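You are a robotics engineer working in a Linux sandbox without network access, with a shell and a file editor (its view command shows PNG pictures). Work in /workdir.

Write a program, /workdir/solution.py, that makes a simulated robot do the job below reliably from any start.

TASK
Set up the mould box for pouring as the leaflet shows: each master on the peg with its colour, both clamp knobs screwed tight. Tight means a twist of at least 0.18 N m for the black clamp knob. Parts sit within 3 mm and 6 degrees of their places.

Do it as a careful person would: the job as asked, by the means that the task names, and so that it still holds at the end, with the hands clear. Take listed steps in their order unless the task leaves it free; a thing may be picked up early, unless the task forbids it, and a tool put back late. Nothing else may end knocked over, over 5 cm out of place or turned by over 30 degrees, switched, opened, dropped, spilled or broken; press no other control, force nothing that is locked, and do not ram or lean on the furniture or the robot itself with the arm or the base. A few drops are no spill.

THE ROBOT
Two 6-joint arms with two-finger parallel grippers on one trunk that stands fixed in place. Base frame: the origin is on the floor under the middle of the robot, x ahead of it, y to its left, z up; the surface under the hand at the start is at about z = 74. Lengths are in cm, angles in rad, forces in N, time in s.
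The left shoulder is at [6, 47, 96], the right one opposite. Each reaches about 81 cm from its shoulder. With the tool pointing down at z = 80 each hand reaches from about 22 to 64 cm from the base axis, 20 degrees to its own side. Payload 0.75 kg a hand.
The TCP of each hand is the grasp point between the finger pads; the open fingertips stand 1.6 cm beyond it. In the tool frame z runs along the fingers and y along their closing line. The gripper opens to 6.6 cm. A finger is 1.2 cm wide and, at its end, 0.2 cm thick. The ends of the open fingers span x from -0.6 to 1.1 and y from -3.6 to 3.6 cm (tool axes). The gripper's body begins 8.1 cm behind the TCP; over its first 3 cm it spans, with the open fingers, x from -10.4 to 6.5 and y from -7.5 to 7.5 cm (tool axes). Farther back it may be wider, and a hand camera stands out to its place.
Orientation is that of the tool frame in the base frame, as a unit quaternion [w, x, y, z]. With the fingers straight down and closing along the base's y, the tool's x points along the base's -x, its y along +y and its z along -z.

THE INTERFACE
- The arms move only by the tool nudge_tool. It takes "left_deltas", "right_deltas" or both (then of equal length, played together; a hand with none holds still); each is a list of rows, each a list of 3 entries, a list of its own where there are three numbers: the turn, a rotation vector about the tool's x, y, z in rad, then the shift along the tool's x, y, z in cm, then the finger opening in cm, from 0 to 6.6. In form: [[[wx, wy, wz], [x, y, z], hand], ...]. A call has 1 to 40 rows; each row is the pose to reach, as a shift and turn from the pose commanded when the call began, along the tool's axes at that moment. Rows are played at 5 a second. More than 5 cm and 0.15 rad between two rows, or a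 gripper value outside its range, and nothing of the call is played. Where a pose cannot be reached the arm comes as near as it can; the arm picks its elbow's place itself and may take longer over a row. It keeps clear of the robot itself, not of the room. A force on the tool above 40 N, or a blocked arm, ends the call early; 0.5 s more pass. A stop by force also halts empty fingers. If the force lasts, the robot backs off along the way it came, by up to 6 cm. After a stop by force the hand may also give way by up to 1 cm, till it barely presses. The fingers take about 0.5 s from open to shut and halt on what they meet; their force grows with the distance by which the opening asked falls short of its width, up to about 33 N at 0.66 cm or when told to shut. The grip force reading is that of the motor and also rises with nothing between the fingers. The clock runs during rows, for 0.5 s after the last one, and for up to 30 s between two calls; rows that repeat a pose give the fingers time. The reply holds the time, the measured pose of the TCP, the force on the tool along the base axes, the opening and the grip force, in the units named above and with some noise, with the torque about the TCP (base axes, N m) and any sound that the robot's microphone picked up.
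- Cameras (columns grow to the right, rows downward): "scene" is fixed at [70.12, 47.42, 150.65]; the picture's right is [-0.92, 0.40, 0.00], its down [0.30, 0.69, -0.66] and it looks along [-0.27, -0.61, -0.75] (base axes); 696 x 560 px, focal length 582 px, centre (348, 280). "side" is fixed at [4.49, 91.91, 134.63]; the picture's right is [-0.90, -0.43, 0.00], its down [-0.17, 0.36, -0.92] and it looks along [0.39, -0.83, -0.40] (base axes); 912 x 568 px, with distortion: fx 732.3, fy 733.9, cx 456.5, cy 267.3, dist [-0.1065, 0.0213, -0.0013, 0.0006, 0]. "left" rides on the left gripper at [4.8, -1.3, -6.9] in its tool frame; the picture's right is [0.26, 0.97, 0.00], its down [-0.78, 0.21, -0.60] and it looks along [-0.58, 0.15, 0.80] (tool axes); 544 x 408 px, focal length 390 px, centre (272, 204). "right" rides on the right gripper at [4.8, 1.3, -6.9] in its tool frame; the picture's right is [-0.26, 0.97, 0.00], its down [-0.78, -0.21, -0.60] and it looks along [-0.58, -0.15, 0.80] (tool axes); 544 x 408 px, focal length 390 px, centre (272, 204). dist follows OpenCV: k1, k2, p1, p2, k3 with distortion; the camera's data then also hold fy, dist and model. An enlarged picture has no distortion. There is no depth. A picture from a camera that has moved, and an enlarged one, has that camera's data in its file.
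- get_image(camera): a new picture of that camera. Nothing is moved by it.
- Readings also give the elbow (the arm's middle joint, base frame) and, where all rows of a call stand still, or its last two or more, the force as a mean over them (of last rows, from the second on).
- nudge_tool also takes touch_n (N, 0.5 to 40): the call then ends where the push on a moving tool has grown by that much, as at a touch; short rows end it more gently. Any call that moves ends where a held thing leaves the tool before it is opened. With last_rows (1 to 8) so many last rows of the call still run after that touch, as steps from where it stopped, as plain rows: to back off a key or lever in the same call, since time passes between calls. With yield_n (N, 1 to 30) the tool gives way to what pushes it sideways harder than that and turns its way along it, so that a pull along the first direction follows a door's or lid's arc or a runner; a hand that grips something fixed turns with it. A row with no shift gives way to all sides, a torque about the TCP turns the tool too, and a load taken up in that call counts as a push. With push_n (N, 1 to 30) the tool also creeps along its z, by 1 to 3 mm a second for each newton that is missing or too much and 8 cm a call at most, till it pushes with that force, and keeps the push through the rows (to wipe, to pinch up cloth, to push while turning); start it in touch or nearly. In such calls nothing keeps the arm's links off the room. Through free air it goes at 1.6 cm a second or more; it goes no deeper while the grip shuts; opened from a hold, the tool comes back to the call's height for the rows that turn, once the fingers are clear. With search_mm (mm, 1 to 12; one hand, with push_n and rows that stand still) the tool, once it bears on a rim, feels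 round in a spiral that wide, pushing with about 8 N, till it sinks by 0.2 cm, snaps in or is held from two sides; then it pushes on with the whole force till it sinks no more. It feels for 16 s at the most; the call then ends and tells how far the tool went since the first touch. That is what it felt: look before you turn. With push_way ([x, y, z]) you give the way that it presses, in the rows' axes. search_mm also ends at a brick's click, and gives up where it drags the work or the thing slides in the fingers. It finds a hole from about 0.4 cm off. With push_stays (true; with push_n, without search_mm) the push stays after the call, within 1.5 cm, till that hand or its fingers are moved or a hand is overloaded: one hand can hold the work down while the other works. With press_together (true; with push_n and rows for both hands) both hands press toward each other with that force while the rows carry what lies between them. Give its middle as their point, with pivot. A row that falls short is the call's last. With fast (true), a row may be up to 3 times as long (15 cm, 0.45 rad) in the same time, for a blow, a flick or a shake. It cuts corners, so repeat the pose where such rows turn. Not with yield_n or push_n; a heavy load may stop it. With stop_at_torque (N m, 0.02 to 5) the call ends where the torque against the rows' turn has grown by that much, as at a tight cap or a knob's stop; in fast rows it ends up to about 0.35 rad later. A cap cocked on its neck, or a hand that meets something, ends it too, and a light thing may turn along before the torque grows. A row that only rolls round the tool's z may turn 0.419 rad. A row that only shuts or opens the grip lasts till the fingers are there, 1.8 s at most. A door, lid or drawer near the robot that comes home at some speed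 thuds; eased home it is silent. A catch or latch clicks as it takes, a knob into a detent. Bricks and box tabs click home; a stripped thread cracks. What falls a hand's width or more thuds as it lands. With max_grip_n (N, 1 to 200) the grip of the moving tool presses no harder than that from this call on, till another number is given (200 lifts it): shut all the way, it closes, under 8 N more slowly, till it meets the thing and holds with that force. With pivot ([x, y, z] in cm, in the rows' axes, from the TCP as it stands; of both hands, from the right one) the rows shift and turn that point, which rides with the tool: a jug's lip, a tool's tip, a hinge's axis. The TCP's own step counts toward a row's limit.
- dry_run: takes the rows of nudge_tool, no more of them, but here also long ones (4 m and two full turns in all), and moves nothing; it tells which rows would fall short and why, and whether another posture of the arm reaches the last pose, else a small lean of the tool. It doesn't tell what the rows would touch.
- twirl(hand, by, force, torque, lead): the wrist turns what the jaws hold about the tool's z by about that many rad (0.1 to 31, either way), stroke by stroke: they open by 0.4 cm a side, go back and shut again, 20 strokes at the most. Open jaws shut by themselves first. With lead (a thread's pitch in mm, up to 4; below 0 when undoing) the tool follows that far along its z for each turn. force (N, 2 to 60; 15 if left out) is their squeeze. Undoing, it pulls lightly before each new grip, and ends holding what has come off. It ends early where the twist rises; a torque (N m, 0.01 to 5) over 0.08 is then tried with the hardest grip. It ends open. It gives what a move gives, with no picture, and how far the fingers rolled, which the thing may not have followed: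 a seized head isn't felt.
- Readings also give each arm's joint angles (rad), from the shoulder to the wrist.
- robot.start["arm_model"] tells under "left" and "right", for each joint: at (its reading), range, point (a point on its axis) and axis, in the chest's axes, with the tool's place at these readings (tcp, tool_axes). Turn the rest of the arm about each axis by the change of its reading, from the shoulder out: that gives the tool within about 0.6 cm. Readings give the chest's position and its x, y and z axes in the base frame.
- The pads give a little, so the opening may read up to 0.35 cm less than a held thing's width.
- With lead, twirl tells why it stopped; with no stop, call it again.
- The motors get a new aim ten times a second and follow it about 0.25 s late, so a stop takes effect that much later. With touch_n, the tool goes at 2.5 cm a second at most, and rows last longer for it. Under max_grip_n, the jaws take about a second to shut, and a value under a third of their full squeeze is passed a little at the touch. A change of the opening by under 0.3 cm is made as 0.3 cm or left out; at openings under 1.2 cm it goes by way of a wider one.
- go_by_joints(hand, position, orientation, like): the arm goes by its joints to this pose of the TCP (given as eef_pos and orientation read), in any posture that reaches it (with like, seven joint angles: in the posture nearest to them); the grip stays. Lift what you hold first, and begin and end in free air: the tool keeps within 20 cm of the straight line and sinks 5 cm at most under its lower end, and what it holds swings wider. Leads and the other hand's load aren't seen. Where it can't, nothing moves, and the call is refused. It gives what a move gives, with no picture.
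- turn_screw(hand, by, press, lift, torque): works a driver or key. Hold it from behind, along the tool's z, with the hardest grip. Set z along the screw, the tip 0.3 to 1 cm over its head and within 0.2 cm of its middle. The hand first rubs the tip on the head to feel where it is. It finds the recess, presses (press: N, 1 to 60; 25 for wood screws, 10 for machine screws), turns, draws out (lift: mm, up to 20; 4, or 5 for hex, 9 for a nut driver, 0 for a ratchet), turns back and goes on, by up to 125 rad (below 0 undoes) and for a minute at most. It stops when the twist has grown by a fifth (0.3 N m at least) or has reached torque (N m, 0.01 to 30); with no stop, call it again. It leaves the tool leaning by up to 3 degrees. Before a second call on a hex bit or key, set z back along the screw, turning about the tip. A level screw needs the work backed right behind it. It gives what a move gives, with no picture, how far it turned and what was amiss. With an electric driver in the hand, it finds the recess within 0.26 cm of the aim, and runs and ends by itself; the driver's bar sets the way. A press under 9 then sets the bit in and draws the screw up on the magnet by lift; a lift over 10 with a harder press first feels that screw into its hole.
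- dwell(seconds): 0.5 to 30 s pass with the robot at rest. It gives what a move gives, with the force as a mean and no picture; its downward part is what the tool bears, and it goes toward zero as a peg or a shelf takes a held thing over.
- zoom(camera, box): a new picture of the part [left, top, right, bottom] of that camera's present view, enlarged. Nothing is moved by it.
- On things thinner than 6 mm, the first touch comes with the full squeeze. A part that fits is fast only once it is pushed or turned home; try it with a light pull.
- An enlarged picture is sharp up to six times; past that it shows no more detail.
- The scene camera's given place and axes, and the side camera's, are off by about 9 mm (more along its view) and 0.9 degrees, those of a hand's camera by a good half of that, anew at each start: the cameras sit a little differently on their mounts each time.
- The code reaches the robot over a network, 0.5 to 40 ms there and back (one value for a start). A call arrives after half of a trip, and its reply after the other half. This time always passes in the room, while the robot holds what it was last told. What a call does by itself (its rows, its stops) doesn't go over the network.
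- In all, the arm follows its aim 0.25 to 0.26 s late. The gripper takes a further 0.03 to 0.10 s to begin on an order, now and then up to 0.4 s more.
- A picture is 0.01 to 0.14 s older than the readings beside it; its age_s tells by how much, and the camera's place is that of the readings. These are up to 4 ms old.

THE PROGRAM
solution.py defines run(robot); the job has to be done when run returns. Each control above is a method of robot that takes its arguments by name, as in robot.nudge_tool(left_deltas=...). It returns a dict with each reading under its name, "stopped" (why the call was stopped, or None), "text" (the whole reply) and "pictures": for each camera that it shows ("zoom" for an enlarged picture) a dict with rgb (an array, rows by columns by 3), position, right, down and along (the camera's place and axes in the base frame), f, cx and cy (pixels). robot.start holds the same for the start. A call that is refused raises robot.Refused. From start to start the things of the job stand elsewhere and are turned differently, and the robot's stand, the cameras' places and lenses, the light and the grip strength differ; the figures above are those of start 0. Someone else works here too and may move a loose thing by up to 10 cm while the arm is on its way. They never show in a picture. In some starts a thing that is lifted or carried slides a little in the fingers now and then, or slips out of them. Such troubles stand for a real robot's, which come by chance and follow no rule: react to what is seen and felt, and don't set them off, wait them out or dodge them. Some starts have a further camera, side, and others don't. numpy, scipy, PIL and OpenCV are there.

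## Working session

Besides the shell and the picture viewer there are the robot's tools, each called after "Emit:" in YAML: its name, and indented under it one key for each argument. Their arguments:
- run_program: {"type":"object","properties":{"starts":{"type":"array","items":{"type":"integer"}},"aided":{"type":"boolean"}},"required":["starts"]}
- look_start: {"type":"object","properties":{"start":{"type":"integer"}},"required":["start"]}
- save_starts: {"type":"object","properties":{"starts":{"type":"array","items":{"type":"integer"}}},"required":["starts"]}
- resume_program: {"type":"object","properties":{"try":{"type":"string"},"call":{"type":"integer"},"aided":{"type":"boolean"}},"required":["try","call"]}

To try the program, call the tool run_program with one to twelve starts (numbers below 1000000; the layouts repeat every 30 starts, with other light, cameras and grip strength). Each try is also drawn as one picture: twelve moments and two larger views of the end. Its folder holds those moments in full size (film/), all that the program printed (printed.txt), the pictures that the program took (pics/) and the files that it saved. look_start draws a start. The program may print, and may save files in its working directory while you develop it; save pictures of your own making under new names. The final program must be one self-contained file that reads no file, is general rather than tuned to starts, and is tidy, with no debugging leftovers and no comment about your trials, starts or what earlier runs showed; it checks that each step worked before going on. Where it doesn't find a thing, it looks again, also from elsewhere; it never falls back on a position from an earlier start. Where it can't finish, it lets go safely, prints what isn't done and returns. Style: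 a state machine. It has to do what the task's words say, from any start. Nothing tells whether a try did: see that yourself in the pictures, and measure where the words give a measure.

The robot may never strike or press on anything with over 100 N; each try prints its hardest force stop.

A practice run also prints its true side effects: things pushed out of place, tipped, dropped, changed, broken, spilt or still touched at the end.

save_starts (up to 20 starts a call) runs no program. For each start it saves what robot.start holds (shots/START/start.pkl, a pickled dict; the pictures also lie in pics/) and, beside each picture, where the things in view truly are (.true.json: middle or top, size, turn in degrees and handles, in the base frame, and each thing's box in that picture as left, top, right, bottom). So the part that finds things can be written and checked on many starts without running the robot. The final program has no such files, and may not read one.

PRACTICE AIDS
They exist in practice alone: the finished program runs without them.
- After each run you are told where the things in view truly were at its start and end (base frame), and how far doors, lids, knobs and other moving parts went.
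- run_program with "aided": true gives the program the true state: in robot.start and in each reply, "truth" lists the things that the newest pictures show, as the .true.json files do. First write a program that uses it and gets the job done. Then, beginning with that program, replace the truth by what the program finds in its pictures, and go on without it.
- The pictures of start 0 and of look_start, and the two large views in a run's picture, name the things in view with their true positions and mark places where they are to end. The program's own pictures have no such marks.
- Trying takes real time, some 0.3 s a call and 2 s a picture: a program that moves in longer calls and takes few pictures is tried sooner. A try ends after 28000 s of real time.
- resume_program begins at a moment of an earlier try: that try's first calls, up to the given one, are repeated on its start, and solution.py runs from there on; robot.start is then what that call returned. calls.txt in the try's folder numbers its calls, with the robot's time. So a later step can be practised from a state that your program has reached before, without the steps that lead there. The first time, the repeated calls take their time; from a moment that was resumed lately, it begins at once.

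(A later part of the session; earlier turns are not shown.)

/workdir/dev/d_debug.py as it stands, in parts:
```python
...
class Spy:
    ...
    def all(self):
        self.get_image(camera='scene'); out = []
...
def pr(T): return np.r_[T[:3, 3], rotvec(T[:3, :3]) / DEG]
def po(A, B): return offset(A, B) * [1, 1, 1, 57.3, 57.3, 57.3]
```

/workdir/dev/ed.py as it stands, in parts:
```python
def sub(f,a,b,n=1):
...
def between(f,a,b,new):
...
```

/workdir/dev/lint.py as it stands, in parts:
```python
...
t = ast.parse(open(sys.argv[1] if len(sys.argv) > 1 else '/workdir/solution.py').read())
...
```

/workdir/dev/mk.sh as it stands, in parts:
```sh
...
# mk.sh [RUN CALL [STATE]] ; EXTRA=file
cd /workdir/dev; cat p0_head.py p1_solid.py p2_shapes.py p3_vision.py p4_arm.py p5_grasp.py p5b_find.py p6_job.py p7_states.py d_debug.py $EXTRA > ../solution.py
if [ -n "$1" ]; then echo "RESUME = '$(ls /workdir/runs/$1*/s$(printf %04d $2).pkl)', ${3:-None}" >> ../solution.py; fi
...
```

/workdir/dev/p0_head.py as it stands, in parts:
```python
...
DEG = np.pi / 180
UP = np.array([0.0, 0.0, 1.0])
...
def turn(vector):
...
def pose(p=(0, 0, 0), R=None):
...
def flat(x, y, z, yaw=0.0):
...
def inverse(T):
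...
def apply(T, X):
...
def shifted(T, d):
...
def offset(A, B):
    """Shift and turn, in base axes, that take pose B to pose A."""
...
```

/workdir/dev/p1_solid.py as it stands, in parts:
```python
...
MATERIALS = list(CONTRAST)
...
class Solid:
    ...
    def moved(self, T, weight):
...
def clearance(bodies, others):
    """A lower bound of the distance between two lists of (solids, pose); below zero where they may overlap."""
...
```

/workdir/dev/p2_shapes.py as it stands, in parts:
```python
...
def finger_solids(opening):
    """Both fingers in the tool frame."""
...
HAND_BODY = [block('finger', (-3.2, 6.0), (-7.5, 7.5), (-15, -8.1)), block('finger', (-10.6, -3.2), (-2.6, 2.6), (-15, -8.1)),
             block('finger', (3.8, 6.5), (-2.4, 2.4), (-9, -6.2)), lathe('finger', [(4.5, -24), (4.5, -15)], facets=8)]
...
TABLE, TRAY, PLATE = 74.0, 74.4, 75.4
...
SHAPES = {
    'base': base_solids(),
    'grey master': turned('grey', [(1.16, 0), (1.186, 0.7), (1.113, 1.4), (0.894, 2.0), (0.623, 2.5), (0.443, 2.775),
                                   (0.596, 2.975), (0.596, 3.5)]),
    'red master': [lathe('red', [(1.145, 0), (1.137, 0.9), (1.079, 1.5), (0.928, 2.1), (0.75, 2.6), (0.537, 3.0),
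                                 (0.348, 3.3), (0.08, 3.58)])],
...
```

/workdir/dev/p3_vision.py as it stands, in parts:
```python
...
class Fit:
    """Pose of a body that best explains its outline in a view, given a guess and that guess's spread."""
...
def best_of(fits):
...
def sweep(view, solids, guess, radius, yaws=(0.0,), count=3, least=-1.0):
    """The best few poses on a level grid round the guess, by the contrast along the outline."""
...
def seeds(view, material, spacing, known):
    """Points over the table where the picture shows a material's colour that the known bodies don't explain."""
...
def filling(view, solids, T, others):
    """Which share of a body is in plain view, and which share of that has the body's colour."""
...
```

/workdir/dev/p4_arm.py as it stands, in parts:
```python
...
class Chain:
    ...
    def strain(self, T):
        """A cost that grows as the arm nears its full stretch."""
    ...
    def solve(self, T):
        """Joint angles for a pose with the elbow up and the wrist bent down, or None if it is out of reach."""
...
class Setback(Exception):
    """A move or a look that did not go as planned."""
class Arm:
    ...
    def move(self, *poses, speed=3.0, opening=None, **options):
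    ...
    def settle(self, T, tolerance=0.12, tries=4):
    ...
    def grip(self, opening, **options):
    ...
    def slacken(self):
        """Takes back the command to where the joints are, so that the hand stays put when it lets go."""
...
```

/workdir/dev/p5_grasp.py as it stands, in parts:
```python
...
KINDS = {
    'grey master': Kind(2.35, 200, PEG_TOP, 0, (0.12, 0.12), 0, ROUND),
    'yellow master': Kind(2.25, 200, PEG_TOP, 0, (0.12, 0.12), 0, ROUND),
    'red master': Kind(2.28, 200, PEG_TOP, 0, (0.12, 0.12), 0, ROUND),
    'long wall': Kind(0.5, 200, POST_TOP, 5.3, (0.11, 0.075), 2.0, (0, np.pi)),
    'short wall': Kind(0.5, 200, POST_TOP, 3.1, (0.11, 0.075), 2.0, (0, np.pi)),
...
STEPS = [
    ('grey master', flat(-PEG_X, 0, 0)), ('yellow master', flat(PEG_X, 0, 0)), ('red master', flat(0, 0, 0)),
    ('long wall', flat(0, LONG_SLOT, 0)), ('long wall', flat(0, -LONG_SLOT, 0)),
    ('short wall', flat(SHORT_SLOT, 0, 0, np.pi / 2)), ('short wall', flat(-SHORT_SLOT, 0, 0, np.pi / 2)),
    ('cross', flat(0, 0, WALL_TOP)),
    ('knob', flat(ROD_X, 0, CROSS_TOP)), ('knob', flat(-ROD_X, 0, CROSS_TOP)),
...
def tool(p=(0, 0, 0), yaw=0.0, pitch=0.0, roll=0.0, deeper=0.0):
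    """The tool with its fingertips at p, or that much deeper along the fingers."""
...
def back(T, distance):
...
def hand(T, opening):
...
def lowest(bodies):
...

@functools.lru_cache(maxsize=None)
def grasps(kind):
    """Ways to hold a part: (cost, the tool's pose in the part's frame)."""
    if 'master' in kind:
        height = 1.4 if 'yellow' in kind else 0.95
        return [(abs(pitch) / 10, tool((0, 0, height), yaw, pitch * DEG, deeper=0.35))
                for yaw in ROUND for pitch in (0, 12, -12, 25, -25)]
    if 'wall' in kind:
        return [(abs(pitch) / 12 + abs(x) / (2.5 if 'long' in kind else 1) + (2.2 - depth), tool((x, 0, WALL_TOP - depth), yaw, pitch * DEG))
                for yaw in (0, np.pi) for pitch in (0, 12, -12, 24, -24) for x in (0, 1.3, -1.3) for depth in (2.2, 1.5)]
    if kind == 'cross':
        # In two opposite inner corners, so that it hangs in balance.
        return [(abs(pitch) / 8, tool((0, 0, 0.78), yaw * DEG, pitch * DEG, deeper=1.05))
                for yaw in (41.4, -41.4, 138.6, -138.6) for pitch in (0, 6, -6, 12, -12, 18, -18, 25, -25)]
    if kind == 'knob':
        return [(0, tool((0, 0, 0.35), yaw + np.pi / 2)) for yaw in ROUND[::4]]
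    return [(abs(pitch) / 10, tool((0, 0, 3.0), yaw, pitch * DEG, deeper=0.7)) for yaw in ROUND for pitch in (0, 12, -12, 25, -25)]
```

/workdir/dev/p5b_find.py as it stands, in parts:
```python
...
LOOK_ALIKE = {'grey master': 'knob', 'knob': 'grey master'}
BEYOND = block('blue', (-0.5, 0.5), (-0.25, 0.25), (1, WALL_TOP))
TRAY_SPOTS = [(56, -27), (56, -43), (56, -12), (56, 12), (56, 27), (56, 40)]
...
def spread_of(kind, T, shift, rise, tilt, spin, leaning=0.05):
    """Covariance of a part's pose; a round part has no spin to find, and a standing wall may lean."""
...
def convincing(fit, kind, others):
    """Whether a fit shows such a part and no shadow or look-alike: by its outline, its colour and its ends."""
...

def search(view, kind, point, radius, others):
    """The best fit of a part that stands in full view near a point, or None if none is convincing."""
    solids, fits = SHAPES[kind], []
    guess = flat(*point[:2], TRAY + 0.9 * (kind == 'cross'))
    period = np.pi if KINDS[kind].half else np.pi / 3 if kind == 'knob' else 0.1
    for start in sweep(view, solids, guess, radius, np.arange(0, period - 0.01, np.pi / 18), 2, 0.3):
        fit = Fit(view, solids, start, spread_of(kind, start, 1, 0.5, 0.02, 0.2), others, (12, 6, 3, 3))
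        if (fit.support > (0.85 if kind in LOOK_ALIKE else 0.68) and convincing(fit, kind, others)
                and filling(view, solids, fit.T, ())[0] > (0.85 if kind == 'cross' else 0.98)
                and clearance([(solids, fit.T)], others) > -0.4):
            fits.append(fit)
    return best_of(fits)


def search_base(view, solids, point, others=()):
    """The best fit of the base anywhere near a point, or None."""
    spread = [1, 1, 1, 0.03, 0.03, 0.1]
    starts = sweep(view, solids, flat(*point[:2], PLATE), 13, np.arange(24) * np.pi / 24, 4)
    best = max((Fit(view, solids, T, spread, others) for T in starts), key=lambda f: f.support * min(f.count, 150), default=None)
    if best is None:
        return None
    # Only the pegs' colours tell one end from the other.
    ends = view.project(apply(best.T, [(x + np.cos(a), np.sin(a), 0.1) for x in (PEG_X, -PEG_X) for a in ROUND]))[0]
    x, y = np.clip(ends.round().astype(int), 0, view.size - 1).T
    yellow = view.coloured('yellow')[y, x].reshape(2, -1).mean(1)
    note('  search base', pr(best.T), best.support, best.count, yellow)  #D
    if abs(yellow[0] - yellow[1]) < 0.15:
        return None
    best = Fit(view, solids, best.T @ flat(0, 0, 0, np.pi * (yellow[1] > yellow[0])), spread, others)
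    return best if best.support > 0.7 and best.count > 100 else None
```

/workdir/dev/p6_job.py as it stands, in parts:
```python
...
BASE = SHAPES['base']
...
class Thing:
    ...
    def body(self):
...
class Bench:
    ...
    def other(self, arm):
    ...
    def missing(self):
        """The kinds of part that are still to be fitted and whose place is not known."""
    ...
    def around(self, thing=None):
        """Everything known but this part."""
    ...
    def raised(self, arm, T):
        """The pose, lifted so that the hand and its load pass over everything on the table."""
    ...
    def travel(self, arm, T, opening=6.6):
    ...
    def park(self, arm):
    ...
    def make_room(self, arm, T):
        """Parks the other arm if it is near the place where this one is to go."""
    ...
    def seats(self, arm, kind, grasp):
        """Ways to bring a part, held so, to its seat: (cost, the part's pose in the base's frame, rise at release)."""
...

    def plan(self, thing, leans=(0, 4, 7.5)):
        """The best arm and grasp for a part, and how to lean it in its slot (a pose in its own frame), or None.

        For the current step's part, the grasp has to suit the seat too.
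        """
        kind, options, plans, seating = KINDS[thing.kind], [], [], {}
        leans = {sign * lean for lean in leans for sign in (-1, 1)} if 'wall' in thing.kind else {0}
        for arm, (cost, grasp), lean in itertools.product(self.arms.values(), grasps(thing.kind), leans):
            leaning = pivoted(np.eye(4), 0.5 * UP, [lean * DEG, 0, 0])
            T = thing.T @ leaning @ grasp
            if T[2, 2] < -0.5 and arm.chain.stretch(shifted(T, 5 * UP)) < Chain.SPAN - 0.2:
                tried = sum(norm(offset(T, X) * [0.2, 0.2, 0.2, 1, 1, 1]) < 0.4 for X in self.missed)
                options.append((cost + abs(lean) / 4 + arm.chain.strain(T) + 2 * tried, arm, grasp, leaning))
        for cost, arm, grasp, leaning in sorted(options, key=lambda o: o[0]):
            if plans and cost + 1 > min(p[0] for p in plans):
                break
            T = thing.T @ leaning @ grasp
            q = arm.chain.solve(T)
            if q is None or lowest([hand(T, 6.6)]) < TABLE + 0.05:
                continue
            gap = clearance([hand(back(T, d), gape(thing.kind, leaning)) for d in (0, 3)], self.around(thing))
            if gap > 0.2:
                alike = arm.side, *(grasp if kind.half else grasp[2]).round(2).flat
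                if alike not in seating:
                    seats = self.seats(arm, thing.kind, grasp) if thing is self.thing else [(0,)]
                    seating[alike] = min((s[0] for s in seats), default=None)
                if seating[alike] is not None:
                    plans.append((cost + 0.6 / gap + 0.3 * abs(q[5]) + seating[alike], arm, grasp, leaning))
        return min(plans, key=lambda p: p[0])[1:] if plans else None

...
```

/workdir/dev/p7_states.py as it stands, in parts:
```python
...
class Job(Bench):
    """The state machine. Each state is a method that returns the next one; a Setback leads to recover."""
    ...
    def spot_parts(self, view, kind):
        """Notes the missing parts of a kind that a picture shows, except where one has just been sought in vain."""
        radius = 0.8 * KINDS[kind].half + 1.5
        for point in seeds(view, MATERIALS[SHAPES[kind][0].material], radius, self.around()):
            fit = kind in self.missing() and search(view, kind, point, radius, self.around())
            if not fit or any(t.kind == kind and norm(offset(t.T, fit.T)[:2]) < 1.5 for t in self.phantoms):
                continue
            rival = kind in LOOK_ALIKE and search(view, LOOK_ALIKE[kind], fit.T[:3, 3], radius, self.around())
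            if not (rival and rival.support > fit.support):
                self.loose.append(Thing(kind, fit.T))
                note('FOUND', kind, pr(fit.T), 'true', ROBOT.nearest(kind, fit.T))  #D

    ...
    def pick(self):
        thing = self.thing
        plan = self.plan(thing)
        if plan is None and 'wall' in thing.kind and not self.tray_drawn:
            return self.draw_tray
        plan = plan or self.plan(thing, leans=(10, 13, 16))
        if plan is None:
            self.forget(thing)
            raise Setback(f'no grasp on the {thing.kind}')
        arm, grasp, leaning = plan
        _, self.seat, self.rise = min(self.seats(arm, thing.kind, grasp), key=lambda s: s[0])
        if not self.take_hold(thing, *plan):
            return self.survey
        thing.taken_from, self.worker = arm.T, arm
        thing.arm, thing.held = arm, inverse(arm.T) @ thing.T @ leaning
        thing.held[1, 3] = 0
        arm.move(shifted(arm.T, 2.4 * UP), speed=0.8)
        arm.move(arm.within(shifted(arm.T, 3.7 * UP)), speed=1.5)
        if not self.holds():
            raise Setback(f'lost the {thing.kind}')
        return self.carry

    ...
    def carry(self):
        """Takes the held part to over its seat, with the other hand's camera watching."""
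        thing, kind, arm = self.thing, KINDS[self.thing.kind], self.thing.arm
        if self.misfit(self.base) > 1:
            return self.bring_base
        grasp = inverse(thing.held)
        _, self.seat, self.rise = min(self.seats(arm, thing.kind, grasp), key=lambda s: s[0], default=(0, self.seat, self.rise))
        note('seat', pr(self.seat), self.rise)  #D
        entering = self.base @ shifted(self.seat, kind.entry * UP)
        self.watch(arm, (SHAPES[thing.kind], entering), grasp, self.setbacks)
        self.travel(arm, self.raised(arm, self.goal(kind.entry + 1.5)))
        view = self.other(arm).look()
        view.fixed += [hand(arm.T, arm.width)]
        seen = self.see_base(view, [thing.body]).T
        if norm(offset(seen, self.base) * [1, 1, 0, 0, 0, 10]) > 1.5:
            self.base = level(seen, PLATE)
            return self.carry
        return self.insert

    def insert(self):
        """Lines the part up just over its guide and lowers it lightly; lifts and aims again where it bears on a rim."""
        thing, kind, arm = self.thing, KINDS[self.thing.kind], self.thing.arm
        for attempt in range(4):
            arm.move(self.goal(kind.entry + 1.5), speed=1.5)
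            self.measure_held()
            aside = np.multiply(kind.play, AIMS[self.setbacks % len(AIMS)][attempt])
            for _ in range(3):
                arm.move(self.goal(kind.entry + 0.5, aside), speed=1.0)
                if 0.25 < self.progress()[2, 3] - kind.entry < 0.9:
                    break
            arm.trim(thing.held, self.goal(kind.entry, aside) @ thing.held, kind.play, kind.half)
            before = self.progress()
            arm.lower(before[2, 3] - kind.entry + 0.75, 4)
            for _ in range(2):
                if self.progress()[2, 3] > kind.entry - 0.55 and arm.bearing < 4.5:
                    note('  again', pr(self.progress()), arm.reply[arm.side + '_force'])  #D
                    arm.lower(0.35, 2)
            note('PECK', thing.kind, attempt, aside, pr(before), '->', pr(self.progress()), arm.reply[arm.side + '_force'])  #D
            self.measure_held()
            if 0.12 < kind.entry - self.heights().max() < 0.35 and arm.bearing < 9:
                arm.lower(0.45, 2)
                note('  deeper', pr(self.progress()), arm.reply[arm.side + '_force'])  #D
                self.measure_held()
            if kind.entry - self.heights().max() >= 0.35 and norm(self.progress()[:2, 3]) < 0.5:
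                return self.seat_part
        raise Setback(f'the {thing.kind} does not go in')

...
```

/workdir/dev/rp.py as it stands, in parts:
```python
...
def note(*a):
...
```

View /workdir/runs/041_start73/mine.png

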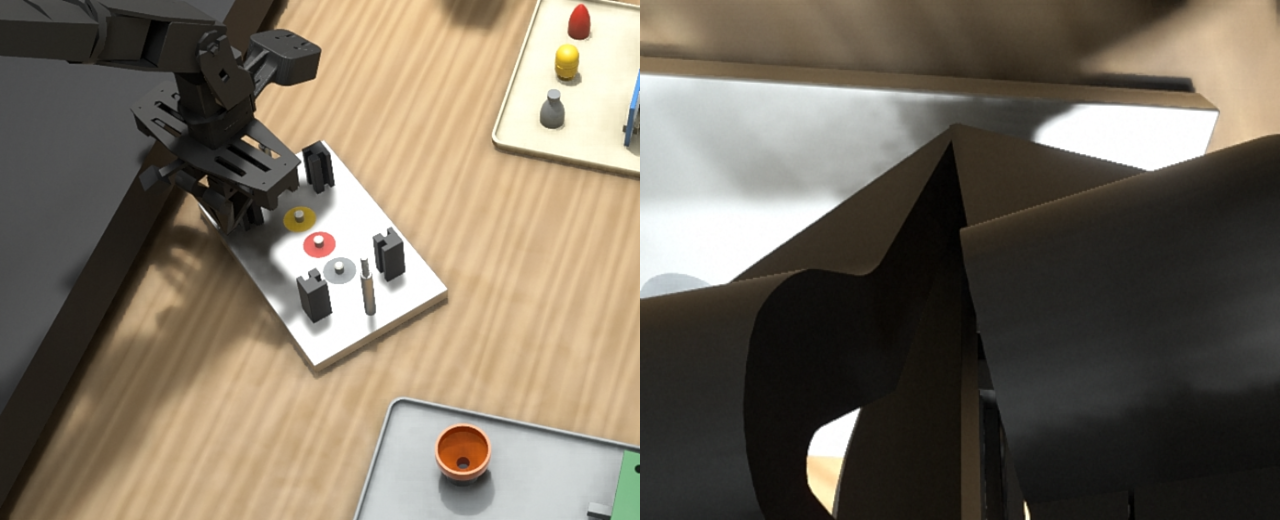

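```bash
cd /workdir && cp -r dev dev_bak10 && cd dev && cat ed.py && python3 - <<'E'
from ed import *
# grasps
sub('p5_grasp.py', '''@functools.lru_cache(maxsize=None)
def grasps(kind):
    """Ways to hold a part: (cost, the tool's pose in the part's frame)."""
    if 'master' in kind:
        height = 1.4 if 'yellow' in kind else 0.95
        return [(abs(pitch) / 10, tool((0, 0, height), yaw, pitch * DEG, deeper=0.35))
                for yaw in ROUND for pitch in (0, 12, -12, 25, -25)]
''', '''def askew(kind, grasp):
    """Whether a round part is held too far across the fingers to be fitted."""
    return not KINDS[kind].half and grasp[2, 2] > -np.cos(35 * DEG)


@functools.lru_cache(maxsize=None)
def grasps(kind):
    """Ways to hold a part: (cost, the tool's pose in the part's frame)."""
''')
sub('p5_grasp.py', '''        return [(abs(pitch) / 8, tool((0, 0, 0.78), yaw * DEG, pitch * DEG, deeper=1.05))
                for yaw in (41.4, -41.4, 138.6, -138.6) for pitch in (0, 6, -6, 12, -12, 18, -18, 25, -25)]
''', '''        return [(abs(pitch) / 8 + 10 * (1.05 - deeper), tool((0, 0, 0.78), yaw * DEG, pitch * DEG, deeper=deeper))
                for yaw in (41.4, -41.4, 138.6, -138.6) for pitch in (0, 6, -6, 12, -12, 18, -18, 25, -25)
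                for deeper in (1.05, 0.55)]
''')
sub('p5_grasp.py', '''    return [(abs(pitch) / 10, tool((0, 0, 3.0), yaw, pitch * DEG, deeper=0.7)) for yaw in ROUND for pitch in (0, 12, -12, 25, -25)]
''', '''    height, deeper = {'cup': (3.0, 0.7), 'yellow master': (1.4, 0.45)}.get(kind, (0.95, 0.45))
    ways = [*itertools.product(ROUND, (0, 12, -12, 25, -25)),
            *((yaw, sign * pitch) for yaw in (0, np.pi) for sign in (-1, 1) for pitch in (40, 48, 56, 64, 72, 85, 100, 120, 145))]
    return [(abs(pitch) / 10, tool((0, 0, height), yaw, pitch * DEG, deeper=deeper)) for yaw, pitch in ways]
''')
between('p5b_find.py', 'def search(view', 'def search_base', '''def search(view, kind, point, radius, others, tilts=(0,)):
    """The best fit of a part that rests in full view near a point, tipped by one of these angles, or None."""
    solids, fits = SHAPES[kind], []
    for tilt in tilts:
        T = pose(R=turn([0, tilt * DEG, 0]))
        guess = shifted(T, point - lowest([(solids, T)]) * UP)
        period = 2 * np.pi if tilt % 180 else np.pi if KINDS[kind].half else np.pi / 3 if kind == 'knob' else 0.1
        for start in sweep(view, solids, guess, radius + 2 * T[0, 2], np.arange(0, period - 0.01, np.pi / 18), 2, 0.3):
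            fit = Fit(view, solids, start, spread_of(kind, start, 1, 0.5, 0.15 if tilt else 0.02, 0.2), others, (12, 6, 3, 3))
            if (fit.support > (0.85 if kind in LOOK_ALIKE else 0.68) and convincing(fit, kind, others)
                    and filling(view, solids, fit.T, ())[0] > (0.85 if kind == 'cross' else 0.98)
                    and clearance([(solids, fit.T)], others) > -0.4):
                fits.append(fit)
    return best_of(fits)


''')
sub('p5b_find.py', '''BEYOND = block''', '''TILTS = {'grey master': (0, 100), 'red master': (0, 95), 'yellow master': (0, 90), 'cup': (0, 63, 90, 180)}
BEYOND = block''')
sub('p7_states.py', '''        radius = 0.8 * KINDS[kind].half + 1.5
        for point in seeds(view, MATERIALS[SHAPES[kind][0].material], radius, self.around()):
            fit = kind in self.missing() and search(view, kind, point, radius, self.around())
''', '''        radius, fallen = 0.8 * KINDS[kind].half + 1.5, self.setbacks and self.step is not None and kind == STEPS[self.step][0]
        for point in seeds(view, MATERIALS[SHAPES[kind][0].material], radius, self.around()):
            on_plate = (np.abs(apply(inverse(self.base), point)) < BASE[0].high)[:2].all()
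            point[2] = PLATE if on_plate else TRAY + (0.4 if fallen else 0.9) * (kind == 'cross')
            tilts = TILTS.get(kind, (0,)) if fallen else (0,)
            fit = kind in self.missing() and search(view, kind, point, radius, self.around(), tilts)
''')
sub('p7_states.py', "search(view, LOOK_ALIKE[kind], fit.T[:3, 3], radius, self.around())", "search(view, LOOK_ALIKE[kind], np.r_[fit.T[:2, 3], point[2]], radius, self.around())")
sub('p6_job.py', '''    def plan(self, thing, leans''', '''    def rests(self, arm, kind, grasp):
        """Ways to set a part, held askew, on the table beside the box, upright if it can be: (cost, the tool's pose)."""
        options, found = [], []
        for pitch in range(-55, 56, 3):
            T = tool(pitch=pitch * DEG)
            part = T @ inverse(grasp)
            T, tilt = shifted(T, (TABLE - lowest([(SHAPES[kind], part)])) * UP), np.arccos(part[2, 2].clip(-1, 1)) / DEG
            if room_below(T) > 0:
                options.append((min(tilt ** 2 / 50, 12 + abs(tilt - 90) / 10) + 0.3 / room_below(T), T))
        for cost, T in sorted(options, key=lambda o: o[0]):
            for aside, yaw in itertools.product((19, 25), ROUND[::2]):
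                X = flat(33, self.base[1, 3] + aside * arm.sign, 0, yaw) @ T
                q = arm.chain.solve(X)
                if (q is not None and arm.chain.solve(self.raised(arm, X)) is not None
                        and clearance([hand(back(X, d), 6.6) for d in (0, 4)], self.around(self.thing)) > 1.5):
                    found.append((cost + 0.3 * abs(q[5]) + abs(q[3]) + arm.chain.strain(X), X))
            if found:
                break
        return found

    def plan(self, thing, leans''')
sub('p6_job.py', "if q is None or lowest([hand(T, 6.6)]) < TABLE + 0.05:", "if q is None or room_below(T) < 0:")
sub('p6_job.py', '''                    seats = self.seats(arm, thing.kind, grasp) if thing is self.thing else [(0,)]
                    seating[alike] = min((s[0] for s in seats), default=None)
''', '''                    ends = self.rests if askew(thing.kind, grasp) else self.seats
                    seating[alike] = min((e[0] for e in ends(arm, thing.kind, grasp)), default=None) if thing is self.thing else 0
''')
sub('p6_job.py', "For the current step's part, the grasp has to suit the seat too.", "For the current step's part, the grasp has to suit the seat too, or else a place to stand the part up.")
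sub('p5_grasp.py', '''def askew(kind''', '''def room_below(T):
    """How far the hand at T is from coming too near the table."""
    return min(lowest([(finger_solids(6.6), T)]) - 0.05, lowest([(HAND_BODY, T)]) - 1.0) - TABLE


def askew(kind''')
sub('p7_states.py', '''        _, self.seat, self.rise = min(self.seats(arm, thing.kind, grasp), key=lambda s: s[0])
''', '''        self.seat, self.rise = STEPS[self.step][1], 0
        self.choose_seat(arm, grasp)
''')
sub('p7_states.py', '''        grasp = inverse(thing.held)
        _, self.seat, self.rise = min(self.seats(arm, thing.kind, grasp), key=lambda s: s[0], default=(0, self.seat, self.rise))
''', '''        grasp = inverse(thing.held)
        if askew(thing.kind, grasp):
            return self.stand_up
        self.choose_seat(arm, grasp)
''')
sub('p6_job.py', '''    def rests(self, arm''', '''    def choose_seat(self, arm, grasp):
        """Settles on the best way to seat the current part, if there is any with this grasp."""
        for _, self.seat, self.rise in sorted(self.seats(arm, self.thing.kind, grasp), key=lambda s: s[0])[:1]:
            pass

    def rests(self, arm''')
sub('p6_job.py', '''        for _, self.seat, self.rise in sorted(self.seats(arm, self.thing.kind, grasp), key=lambda s: s[0])[:1]:
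            pass
''', '''        seats = self.seats(arm, self.thing.kind, grasp)
        if seats:
            _, self.seat, self.rise = min(seats, key=lambda s: s[0])
''')
sub('p7_states.py', '''    def insert(self):''', '''    def stand_up(self):
        """Sets a part that was picked up lying down on the free table, to take it afresh from there."""
        thing, arm = self.thing, self.thing.arm
        rests = self.rests(arm, thing.kind, inverse(thing.held))
        if not rests:
            raise Setback(f'no room to stand the {thing.kind} up')
        T = min(rests, key=lambda r: r[0])[1]
        self.make_room(arm, T)
        self.travel(arm, shifted(T, 1.5 * UP))
        arm.settle(shifted(T, 1.5 * UP), 0.3, 2)
        arm.move(T, speed=0.5)
        arm.slacken()
        note('STAND', pr(thing.body[1]), po(arm.T, T), arm.T[2, 2], arm.reply[arm.side + '_force'])  #D
        thing.T, thing.arm = thing.body[1], None
        if thing.T[2, 2] > np.cos(30 * DEG):
            thing.T = flat(*thing.T[:2, 3], TABLE)
        arm.grip(arm.width + 2.5)
        arm.move(back(arm.T, 4), speed=1.5)
        return self.pick

    def insert(self):''')
E
cat > x_drop.py <<'E'

import random
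DROPS = {}
_carry, _next = Job.carry, Job.next_step
def carry(self):
    thing, arm = self.thing, self.thing.arm
    if thing.kind not in DROPS:
        DROPS[thing.kind] = 1
        rng = random.Random(int(abs(self.base[0, 3]) * 1000) + self.step)
        self.park(self.other(arm))
        goal = self.goal(KINDS[thing.kind].entry + 1.5)
        s = rng.choice([0.0, 0.3, 0.6, 0.85, 1.0, 1.0])
        a, b = self.raised(arm, arm.T), self.raised(arm, goal)
        self.travel(arm, moved(a, offset(b, a) * s))
        if s == 1.0: arm.move(shifted(goal, [rng.uniform(-.5, .5), rng.uniform(-.5, .5), rng.uniform(0, 4)]))
        T = shifted(arm.T, [rng.uniform(-2, 2), rng.uniform(-2, 2), 0] if s < 1 else [0, 0, 0])
        arm.move(T, speed=0.6, opening=arm.width + 0.6)
        arm.grip(0)
        ROBOT.dwell(seconds=1)
        ROBOT.get_image(camera='scene')
        note('DROPPED', thing.kind, s, [(t['centre'], t['size']) for t in ROBOT.truth if all(w in t['name'] for w in thing.kind.split())])
        raise Setback('test drop')
    return _carry(self)
def next_step(self):
    if len(self.done) == 3: return self.finish
    return _next(self)
Job.carry, Job.next_step = carry, next_step
E
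cd .. && EXTRA=x_drop.py ./dev/mk.sh && python3 dev/lint.py
```

```text
def sub(f,a,b,n=1):
    f='/workdir/dev/'+f
    s=open(f).read(); assert s.count(a)>=1,(f,a); open(f,'w').write(s.replace(a,b) if n==0 else s.replace(a,b,n))
def between(f,a,b,new):
    f='/workdir/dev/'+f
    s=open(f).read(); i=s.index(a); j=s.index(b,i); open(f,'w').write(s[:i]+new+s[j:])
undefined {} {'get_image': 2033, '__dict__': 2015}
unused ['run'] ['LAGS']
```

Emit:
run_program:
  starts: [77,78,79]
  aided: true

```text
start 77: the program ran to its end; ended at 876 s after 282 calls; force stops 0; side effects: none; picture: runs/042_start77/film.png
truly, at the start (base frame, cm): mould box base middle [51.4, -5.6, 78.4], turned -79.0 degrees; grey nozzle master middle [48.0, 15.8, 76.1], turned -90.0 degrees; red nose master middle [48.0, 28.2, 76.2], turned -90.0 degrees; yellow tank master middle [48.0, 22.0, 76.2], turned -90.0 degrees; long mould wall middle [66.0, 25.5, 77.0], turned -90.0 degrees; short mould wall middle [55.5, 27.5, 77.0], turned -90.0 degrees; long mould wall middle [61.0, 25.5, 77.0], turned -90.0 degrees; short mould wall middle [55.5, 17.5, 77.0], turned -90.0 degrees; green clamp cross middle [61.1, -31.4, 75.7], turned -83.0 degrees; orange pouring cup middle [47.5, -27.1, 76.3], turned -83.0 degrees; black clamp knob middle [48.3, -33.8, 75.2], turned -83.0 degrees; black clamp knob middle [49.1, -40.0, 75.2], turned -83.0 degrees; cream mould tray middle [56.0, 22.0, 74.7], turned -90.0 degrees; grey mould tray middle [54.2, -32.3, 74.8], turned -83.0 degrees; blue t-shirt middle [53.7, 50.8, 78.6], its own corners (two of the hem, then the upper outer ends) [[54.3, 53.5, 78.6], [44.5, 49.6, 74.1], [52.2, 53.3, 74.1], [60.3, 39.2, 74.1]], the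 middle of its top edge [52.7, 47.7, 74.7], 12% lying open
truly, at the end (base frame, cm): mould box base middle [27.0, 1.6, 78.4], turned -83.0 degrees; grey nozzle master middle [21.1, 3.6, 76.4], turned 66.0 degrees; red nose master middle [48.0, 28.2, 76.2], turned -90.0 degrees; yellow tank master middle [48.0, 22.0, 76.2], turned -90.0 degrees; long mould wall middle [66.0, 25.5, 77.0], turned -90.0 degrees; short mould wall middle [55.5, 27.5, 77.0], turned -90.0 degrees; long mould wall middle [61.0, 25.5, 77.0], turned -90.0 degrees; short mould wall middle [55.5, 17.5, 77.0], turned -90.0 degrees; green clamp cross middle [61.1, -31.4, 75.7], turned -83.0 degrees; orange pouring cup middle [47.5, -27.1, 76.3], turned -83.0 degrees; black clamp knob middle [48.3, -33.8, 75.2], turned -83.0 degrees; black clamp knob middle [49.1, -40.0, 75.2], turned -83.0 degrees; blue t-shirt middle [53.7, 50.8, 78.6], its own corners (two of the hem, then the upper outer ends) [[54.3, 53.5, 78.6], [44.5, 49.6, 74.1], [52.2, 53.3, 74.1], [60.3, 39.2, 74.1]], the middle of its top edge [52.7, 47.7, 74.7], 12% lying open; grey mould tray middle [54.2, -32.3, 74.8], turned -83.0 degrees; yellow duster middle [49.3, -57.6, 75.6], its own corners [[53.8, -54.3, 74.1], [60.3, -63.0, 74.1], [39.9, -53.6, 74.5], [38.1, -50.3, 75.1]], 24% lying open; cream mould tray middle [56.0, 22.0, 74.7], turned -90.0 degrees
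Setback: test drop
Setback: the grey master is not to be seen in its place
Setback: the grey master is not to be seen in its place
Setback: the grey master is not to be seen in its place
Setback: the grey master is not to be seen
Setback: the grey master is not to be seen
Setback: no grasp on the grey master
Setback: no grasp on the grey master
Setback: the grey master is not to be seen
Setback: the grey master is not to be seen
Not done: grey master, yellow master, red master, long wall, long wall, short wall, short wall, cross, knob, knob, cup

start 78: the program ran to its end; ended at 929 s after 685 calls; force stops 0; side effects: none; picture: runs/042_start78/film.png
truly, at the start (base frame, cm): mould box base middle [51.7, -13.9, 78.4], turned 172.0 degrees; grey nozzle master middle [48.3, 4.9, 76.1], turned -89.0 degrees; red nose master middle [48.1, 17.3, 76.2], turned -89.0 degrees; yellow tank master middle [48.2, 11.1, 76.2], turned -89.0 degrees; long mould wall middle [66.2, 14.8, 77.0], turned -89.0 degrees; short mould wall middle [55.6, 16.7, 77.0], turned -89.0 degrees; long mould wall middle [61.2, 14.8, 77.0], turned -89.0 degrees; short mould wall middle [55.7, 6.7, 77.0], turned -89.0 degrees; green clamp cross middle [61.7, -38.8, 75.7], turned -96.0 degrees; orange pouring cup middle [49.4, -31.3, 76.3], turned -96.0 degrees; black clamp knob middle [48.7, -38.1, 75.2], turned -96.0 degrees; black clamp knob middle [48.0, -44.2, 75.2], turned -96.0 degrees; grey mould tray middle [54.7, -38.0, 74.8], turned -96.0 degrees; cream mould tray middle [56.2, 11.2, 74.7], turned -89.0 degrees
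truly, at the end (base frame, cm): mould box base middle [30.1, 0.7, 78.4], turned 151.0 degrees; grey nozzle master middle [22.4, -9.1, 75.0], turned -31.0 degrees; red nose master middle [48.1, 17.3, 76.2], turned -89.0 degrees; yellow tank master middle [32.9, 25.9, 75.2], turned -120.0 degrees; long mould wall middle [66.2, 14.8, 77.0], turned -89.0 degrees; short mould wall middle [55.6, 16.7, 77.0], turned -89.0 degrees; long mould wall middle [61.2, 14.8, 77.0], turned -89.0 degrees; short mould wall middle [55.7, 6.7, 77.0], turned -89.0 degrees; green clamp cross middle [61.6, -38.8, 75.7], turned -96.0 degrees; orange pouring cup middle [49.2, -31.6, 76.3], turned -95.0 degrees; black clamp knob middle [48.6, -38.2, 75.2], turned -96.0 degrees; black clamp knob middle [48.0, -44.4, 75.2], turned -96.0 degrees; blue t-shirt middle [53.7, 40.8, 78.6], its own corners (two of the hem, then the upper outer ends) [[54.3, 43.5, 78.6], [44.5, 39.6, 74.1], [52.2, 43.3, 74.1], [60.3, 29.2, 74.1]], the middle of its top edge [52.7, 37.7, 74.7], 12% lying open; grey mould tray middle [54.6, -38.2, 74.8], turned -95.0 degrees; cream mould tray middle [56.2, 11.2, 74.7], turned -89.0 degrees; yellow duster middle [49.3, -67.6, 75.6], its own corners [[53.8, -64.3, 74.1], [60.3, -73.0, 74.1], [39.9, -63.6, 74.5], [38.1, -60.3, 75.1]], 24% lying open
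Setback: test drop
Setback: the grey master is not to be seen in its place
Setback: test drop
Not done: yellow master, red master, long wall, long wall, short wall, short wall, cross, knob, knob, cup

start 79: the program ran to its end; ended at 408 s after 227 calls; force stops 0; side effects: none; picture: runs/042_start79/film.png
truly, at the start (base frame, cm): mould box base middle [56.6, 4.7, 78.4], turned 79.0 degrees; grey nozzle master middle [48.0, 25.8, 76.1], turned -90.0 degrees; red nose master middle [48.0, 38.2, 76.2], turned -90.0 degrees; yellow tank master middle [48.0, 32.0, 76.2], turned -90.0 degrees; long mould wall middle [66.0, 35.5, 77.0], turned -90.0 degrees; short mould wall middle [55.5, 37.5, 77.0], turned -90.0 degrees; long mould wall middle [61.0, 35.5, 77.0], turned -90.0 degrees; short mould wall middle [55.5, 27.5, 77.0], turned -90.0 degrees; green clamp cross middle [61.7, -21.2, 75.7], turned -95.0 degrees; orange pouring cup middle [49.2, -14.2, 76.3], turned -95.0 degrees; black clamp knob middle [48.7, -21.0, 75.2], turned -95.0 degrees; black clamp knob middle [48.2, -27.1, 75.2], turned -95.0 degrees; cream mould tray middle [56.0, 32.0, 74.7], turned -90.0 degrees; blue t-shirt middle [53.7, 60.8, 78.6], its own corners (two of the hem, then the upper outer ends) [[54.3, 63.5, 78.6], [44.5, 59.6, 74.1], [52.2, 63.3, 74.1], [60.3, 49.2, 74.1]], the middle of its top edge [52.7, 57.7, 74.7], 12% lying open; grey mould tray middle [54.7, -20.6, 74.8], turned -95.0 degrees
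truly, at the end (base frame, cm): mould box base middle [29.5, 3.4, 78.4], turned 133.0 degrees; grey nozzle master middle [31.8, 0.9, 77.1], turned 58.0 degrees; red nose master middle [29.5, 3.4, 77.2], turned -134.0 degrees; yellow tank master middle [27.2, 5.9, 77.2], turned -137.0 degrees; long mould wall middle [66.0, 35.5, 77.0], turned -90.0 degrees; short mould wall middle [55.5, 37.5, 77.0], turned -90.0 degrees; long mould wall middle [61.0, 35.5, 77.0], turned -90.0 degrees; short mould wall middle [55.5, 27.5, 77.0], turned -90.0 degrees; green clamp cross middle [61.7, -21.2, 75.7], turned -95.0 degrees; orange pouring cup middle [49.2, -14.2, 76.3], turned -95.0 degrees; black clamp knob middle [48.7, -21.0, 75.2], turned -95.0 degrees; black clamp knob middle [48.2, -27.1, 75.2], turned -95.0 degrees; yellow duster middle [49.3, -47.6, 75.6], its own corners [[53.8, -44.3, 74.1], [60.3, -53.0, 74.1], [39.9, -43.6, 74.5], [38.1, -40.3, 75.1]], 24% lying open; cream mould tray middle [56.0, 32.0, 74.7], turned -90.0 degrees; grey mould tray middle [54.7, -20.6, 74.8], turned -95.0 degrees; blue t-shirt middle [53.7, 60.8, 78.6], its own corners (two of the hem, then the upper outer ends) [[54.3, 63.5, 78.6], [44.5, 59.6, 74.1], [52.2, 63.3, 74.1], [60.3, 49.2, 74.1]], the middle of its top edge [52.7, 57.7, 74.7], 12% lying open
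Setback: stopped in row 7 (left hand): the held thing left the tool; the commanded pose is now the measured one
Setback: the base is not where it was
Setback: stopped in row 22 (left hand): the held thing left the tool; the commanded pose is now the measured one
Setback: test drop
Setback: test drop
Setback: test drop
The mould box is set up.
```

```bash
cd /workdir && ./la 042_start78 DROPPED 1 260 "trim\|convincing\|[0-9] base \|near base\|== bring\|== resume\|== recover\|watch" | head -70
```

```text
 185.0 DROPPED grey master 1.0 [([22.4, -9.1, 75.0], [2.4, 2.4, 3.5])]
 185.0 SETBACK test drop
 191.4 == revisit call 93 cpu 56 v26
 200.0 == check call 95 cpu 56 v26
 200.0 measure grey master [0.68 0.11] [-0.07 0.05 0.18 -0.01 -0. 0.] [-0. 0. 0.08]
 200.0 slid? [1. 0.07] [-0.2 0.08 0.54 -0.84 -1.58 0.]
 200.0 slid? [1. 0.15] [-0.37 -0.09 0.37 -4.88 2.63 -0.32]
 200.0 CHECK grey master False [0. 0. 0. 0. 0. 0.] [0. 0.] true [-12.52 -4.88 -2.3 0. 0. -47.]
 200.0 SETBACK the grey master is not to be seen in its place
 212.8 == revisit call 100 cpu 61 v29
 221.7 == check call 102 cpu 62 v29
 221.7 measure grey master [0.94 0.37] [0.2 0.22 -0.13 -0.03 -0.03 -0.] [-0. -0. -0.01]
 221.7 slid? [1. 0.33] [0.14 0.32 0.48 -2.03 -0.8 -0.01]
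 221.7 CHECK grey master True [0.25 0.15 -0.14 -0.03 -0.02 -0.] [-0.14 -0.14] true [-12.52 -4.88 -2.3 0. 0. -47.]
 221.7 == tick_off call 105 cpu 65 v32
 221.7 == next_step call 105 cpu 65 v32
 221.7 == pick call 105 cpu 65 v32
 221.7 plan yellow master left tip [0. 0. 0.95] way [0. 0. -1.] lean 0.0 55.611
 229.3 see yellow master 0.976 42 [0.17 0.03 -0.18 0.19 -0.2 -0.]
 231.3 see close yellow master 0.892 83 [-0.02 -0.01 0.11 0.16 0.13 0.]
 234.3 at grasp [-0.1 -0.04 -0.23 0.1 0.27 -0.05] width 2.15
 236.8 == carry call 115 cpu 67 v34
 245.1 TEXT heard: thud
 247.5 DROPPED yellow master 0.3 [([39.1, 7.9, 75.2], [2.3, 2.3, 3.6])]
 247.5 SETBACK test drop
 250.8 == survey call 123 cpu 67 v34
 253.6 FOUND yellow master [39.81 9.81 75.25 80.14 64.09 -77.51] true (([-0.33, -0.21, 0.01]), [2.3, 2.3, 3.6])
 253.6 == next_step call 125 cpu 68 v35
 253.6 == pick call 125 cpu 68 v35
 253.6 plan yellow master left tip [0.45 -0. 1.36] way [1. -0. -0.09] lean 0.0 52.434
 261.6 see yellow master 0.957 46 [0.05 -0.4 0.35 -1.33 0.33 -0.96]
 264.8 see close yellow master 0.937 95 [-0.01 0.03 -0.12 -5.67 1.38 0.45]
 268.1 at grasp [0.05 -0.07 0.14 -0.45 -0.15 0.] width 2.15
 270.6 == carry call 135 cpu 72 v37
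 270.6 == stand_up call 135 cpu 72 v37
 281.3 STAND [34.42 24.95 75.52 -111.43 29.53 109.47] [0.15 -0.14 0.36 -0.28 -0.48 0.05] -0.995 [-2.0, 0.9, 2.2]
 283.4 == pick call 144 cpu 73 v37
 283.4 plan yellow master left tip [0.45 -0. 1.36] way [1. -0. -0.09] lean 0.0 32.78
 288.1 see yellow master 0.979 47 [-0.24 -0.32 0.09 1.02 1.77 -0.05]
 291.3 see close yellow master 0.959 98 [0.16 -0. -0.19 1.44 2.47 0.79]
 294.4 at grasp [0.14 0.03 -0.01 -0.09 -0.35 0.3] width 2.15
 296.9 == carry call 155 cpu 75 v39
 296.9 == stand_up call 155 cpu 75 v39
 302.9 STAND [34.38 25.11 75.47 -110.51 29.68 110.17] [0.29 -0.09 0.35 -0.17 -0.5 0.2] -0.995 [-1.4, 1.8, 0.2]
 304.9 == pick call 162 cpu 76 v39
 304.9 plan yellow master left tip [0.45 -0. 1.36] way [1. -0. -0.09] lean 0.0 32.931
 309.7 see yellow master 1.0 49 [-0.25 -0.27 0.13 1.26 2.17 0.25]
 312.8 see close yellow master 0.969 96 [0.09 -0.02 -0.18 1.12 1.85 1.22]
 316.1 at grasp [-0.03 0.15 -0.16 0.35 0.15 -0.05] width 2.15
 318.6 == carry call 173 cpu 79 v41
 318.6 == stand_up call 173 cpu 79 v41
 324.3 STAND [34.31 25.12 75.47 -110.95 29.69 109.92] [0.05 0.02 0.33 0.13 -0.34 -0.04] -0.996 [0.6, -0.6, 0.9]
 326.7 == pick call 180 cpu 79 v41
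 326.7 plan yellow master left tip [0.45 -0. 1.36] way [1. -0. -0.09] lean 0.0 32.742
 330.9 see yellow master 0.955 44 [-0.01 -0.09 -0.08 1.71 2.96 0.56]
 334.1 see close yellow master 0.98 99 [0.04 0.03 0.01 1.1 1.88 0.62]
 337.3 at grasp [-0. 0.11 -0.23 0.04 0.1 0.02] width 2.15
 339.8 == carry call 191 cpu 82 v43
 339.8 == stand_up call 191 cpu 82 v43
 345.7 STAND [34.28 25.09 75.46 -110.68 29.69 110.08] [0.06 -0.03 0.33 -0.08 -0.18 -0.05] -0.996 [-3.2, 3.2, 6.1]
 349.0 == pick call 198 cpu 82 v43
 349.0 plan yellow master left tip [0.45 -0. 1.36] way [1. -0. -0.09] lean 0.0 32.812
 353.1 see yellow master 0.851 47 [0.54 1. -0.17 1.58 2.73 0.14]
 356.2 see close yellow master 1.0 101 [-0.01 0.05 0.08 1.51 2.56 0.58]
 359.4 at grasp [0.02 -0.03 -0.05 -0.01 -0.06 0.17] width 2.15
 361.9 == carry call 209 cpu 85 v45
 361.9 == stand_up call 209 cpu 85 v45
 367.5 STAND [34.27 25.09 75.36 -110.63 29.77 109.91] [0.12 -0.07 0.23 -0.13 -0.4 -0.04] -0.996 [-1.4, 1.1, 5.9]
 370.4 == pick call 216 cpu 86 v45
 370.4 plan yellow master left tip [0.45 -0. 1.36] way [1. -0. -0.09] lean 0.0 32.787
```

```bash
cd /workdir && ./l 042_start79 0 999 | grep "DROPPED\|FOUND.*master\|STAND\|plan\|SETBACK\|CHECK" | cut -c1-170; ./l 042_start77 100 999 | grep "DROPPED\|FOUND grey\|STAND\|plan\|SETBACK\|CHECK\|convincing grey" | cut -c1-170 | head -40
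```

```text
 35.5 SETBACK stopped in row 7 (left hand): the held thing left the tool; the commanded pose is now the measured one
 53.6 SETBACK the base is not where it was
 81.0 SETBACK stopped in row 22 (left hand): the held thing left the tool; the commanded pose is now the measured one
 197.0 FOUND grey master [48.23 25.98 74.8 -0.14 0.13 -0.] true (([-0.24, -0.19, -0.45]), [2.4, 2.4, 3.5])
 203.6 FOUND yellow master [48.49 32.52 74.32 0.39 -0.27 -0.] true (([-0.49, -0.51, 0.13]), [2.3, 2.3, 3.6])
 203.6 FOUND red master [48.33 38.63 74.59 -0.28 0.24 -0.] true (([-0.34, -0.44, -0.18]), [2.3, 2.3, 3.6])
 213.5 plan grey master left tip [-0.09 0.02 0.51] way [-0.2 0.05 -0.98] lean 0.0 51.853
 242.7 DROPPED grey master 0.0 [([48.0, 25.8, 76.1], [2.4, 2.4, 3.5])]
 242.7 SETBACK test drop
 247.0 FOUND grey master [48.22 26.02 74.7 0.13 0.04 0.] true (([-0.22, -0.22, -0.35]), [2.4, 2.4, 3.5])
 247.0 plan grey master left tip [-0.09 0.02 0.51] way [-0.2 0.05 -0.98] lean 0.0 51.835
 287.6 CHECK grey master True [-0.03 0. 0.05 -0.02 0.01 0.01] [0.05 0.05] true [0.03 0.02 0. 0. 0. -90.]
 287.6 plan yellow master left tip [0. 0. 0.95] way [0. 0. -1.] lean 0.0 45.203
 317.2 DROPPED yellow master 0.0 [([47.8, 32.1, 76.2], [2.3, 2.3, 3.6])]
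 317.2 SETBACK test drop
 321.4 FOUND yellow master [48. 32.31 74.83 0.05 0.37 0.] true (([-0.21, -0.2 , -0.38]), [2.3, 2.3, 3.6])
 321.4 plan yellow master left tip [-0.09 0. 0.96] way [-0.21 0. -0.98] lean 0.0 49.144
 356.7 CHECK yellow master True [0.05 0.01 0.16 -0.01 0. -0.] [0.16 0.16] true [0.02 0.02 0. 0. 0. -90.]
 356.7 plan red master left tip [0. 0. 0.5] way [0. 0. -1.] lean 0.0 43.578
 385.8 DROPPED red master 1.0 [([29.5, 3.4, 77.2], [2.3, 2.3, 3.6])]
 385.8 SETBACK test drop
 400.0 CHECK red master True [0. -0.01 0.16 0.01 -0.02 -0.] [0.16 0.16] true [0. 0. 0. 0. 0. -87.]
 105.3 convincing grey master [47.65 16.07 74.72 0.] 1.0 42 1.0 0.751 [] []
 105.3 convincing grey master [47.64 16.06 74.75 -0.] 1.0 42 1.0 0.751 [] []
 105.3 FOUND grey master [47.65 16.07 74.72 -0.1 0.08 0.] true (([0.34, -0.27, -0.37]), [2.4, 2.4, 3.5])
 111.8 plan grey master left tip [-0.09 0.02 0.51] way [-0.2 0.05 -0.98] lean 0.0 56.327
 125.0 convincing grey master [47.68 16.02 74.57 0.] 1.0 40 1.0 0.923 [] []
 125.0 convincing grey master [47.63 16.02 74.65 0.] 1.0 40 1.0 0.921 [] []
 125.0 FOUND grey master [47.68 16.02 74.57 0.18 0.1 0.] true (([0.32, -0.21, -0.22]), [2.4, 2.4, 3.5])
 125.0 plan grey master left tip [-0.09 0.02 0.51] way [-0.2 0.05 -0.98] lean 0.0 56.441
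 129.6 convincing grey master [47.71 15.98 74.4 0.] 0.912 57 1.0 0.975 [] []
 149.6 DROPPED grey master 1.0 [([21.1, 3.6, 76.4], [2.4, 2.4, 3.5])]
 149.6 SETBACK test drop
 163.5 CHECK grey master False [0. 0. 0. 0. 0. 0.] [0. 0.] true [-0.76 -5.61 -0.9 0. 0. 134.]
 163.5 SETBACK the grey master is not to be seen in its place
 182.1 CHECK grey master False [0. 0. 0. 0. 0. 0.] [0. 0.] true [-0.76 -5.61 -0.9 0. 0. 134.]
 182.1 SETBACK the grey master is not to be seen in its place
 203.3 CHECK grey master False [0. 0. 0. 0. 0. 0.] [0. 0.] true [-0.76 -5.61 -0.9 0. 0. 134.]
 203.3 SETBACK the grey master is not to be seen in its place
 217.1 convincing grey master [22.47 3.55 75.87 106.8] 0.938 16 0.709 0.598 [] []
 234.2 convincing grey master [22.43 3.49 76.87 111.23] 1.0 29 0.928 0.391 [] []
 237.3 convincing grey master [22.55 3.54 76.92 111.39] 1.0 29 0.875 0.997 [] []
 237.3 convincing grey master [22.54 3.57 76.95 109.78] 1.0 29 0.877 0.997 [] []
 290.0 convincing grey master [47.29 -29.55 74.27 -0.] 0.862 29 1.0 0.782 [] []
 324.9 SETBACK the grey master is not to be seen
 333.5 convincing grey master [63.04 -31.21 75.76 7.63] 0.909 22 1.0 0.102 [] []
 346.3 convincing grey master [48.96 -40.89 74.35 0.] 0.889 27 0.944 0.997 [] []
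 468.8 convincing grey master [63.04 -31.33 75.73 14.05] 0.889 18 1.0 0.083 [] []
 498.3 SETBACK the grey master is not to be seen
 586.3 convincing grey master [22.45 3.41 76.95 112.36] 0.975 40 1.0 0.894 [] []
 586.3 convincing grey master [22.46 3.41 77.01 111.66] 0.974 39 1.0 0.907 [] []
 586.3 FOUND grey master [22.45 3.41 76.95 -134.4 9.38 112.36] true (([0.36, -0.03, -0.24]), [2.4, 2.4, 3.5])
 586.3 SETBACK no grasp on the grey master
 596.9 convincing grey master [22.5 3.48 76.89 111.56] 1.0 39 1.0 0.883 [] []
 596.9 convincing grey master [22.48 3.4 76.76 111.23] 0.95 40 1.0 0.877 [] []
 596.9 FOUND grey master [22.5 3.48 76.89 -134.67 9.82 111.56] true (([0.3 , -0.12, -0.16]), [2.4, 2.4, 3.5])
 596.9 SETBACK no grasp on the grey master
 675.3 convincing grey master [55.46 25.99 75.79 -43.91] 0.933 15 0.981 0.884 [] []
 695.5 SETBACK the grey master is not to be seen
 721.4 convincing grey master [48.12 -33.45 74.54 -0.] 0.933 15 0.849 0.969 [] []
 737.8 convincing grey master [55.32 25.75 75.67 -13.91] 0.867 15 1.0 0.651 [] []
 759.8 convincing grey master [22.09 8.06 75.58 -45.85] 0.938 16 1.0 0.704 [] []
```

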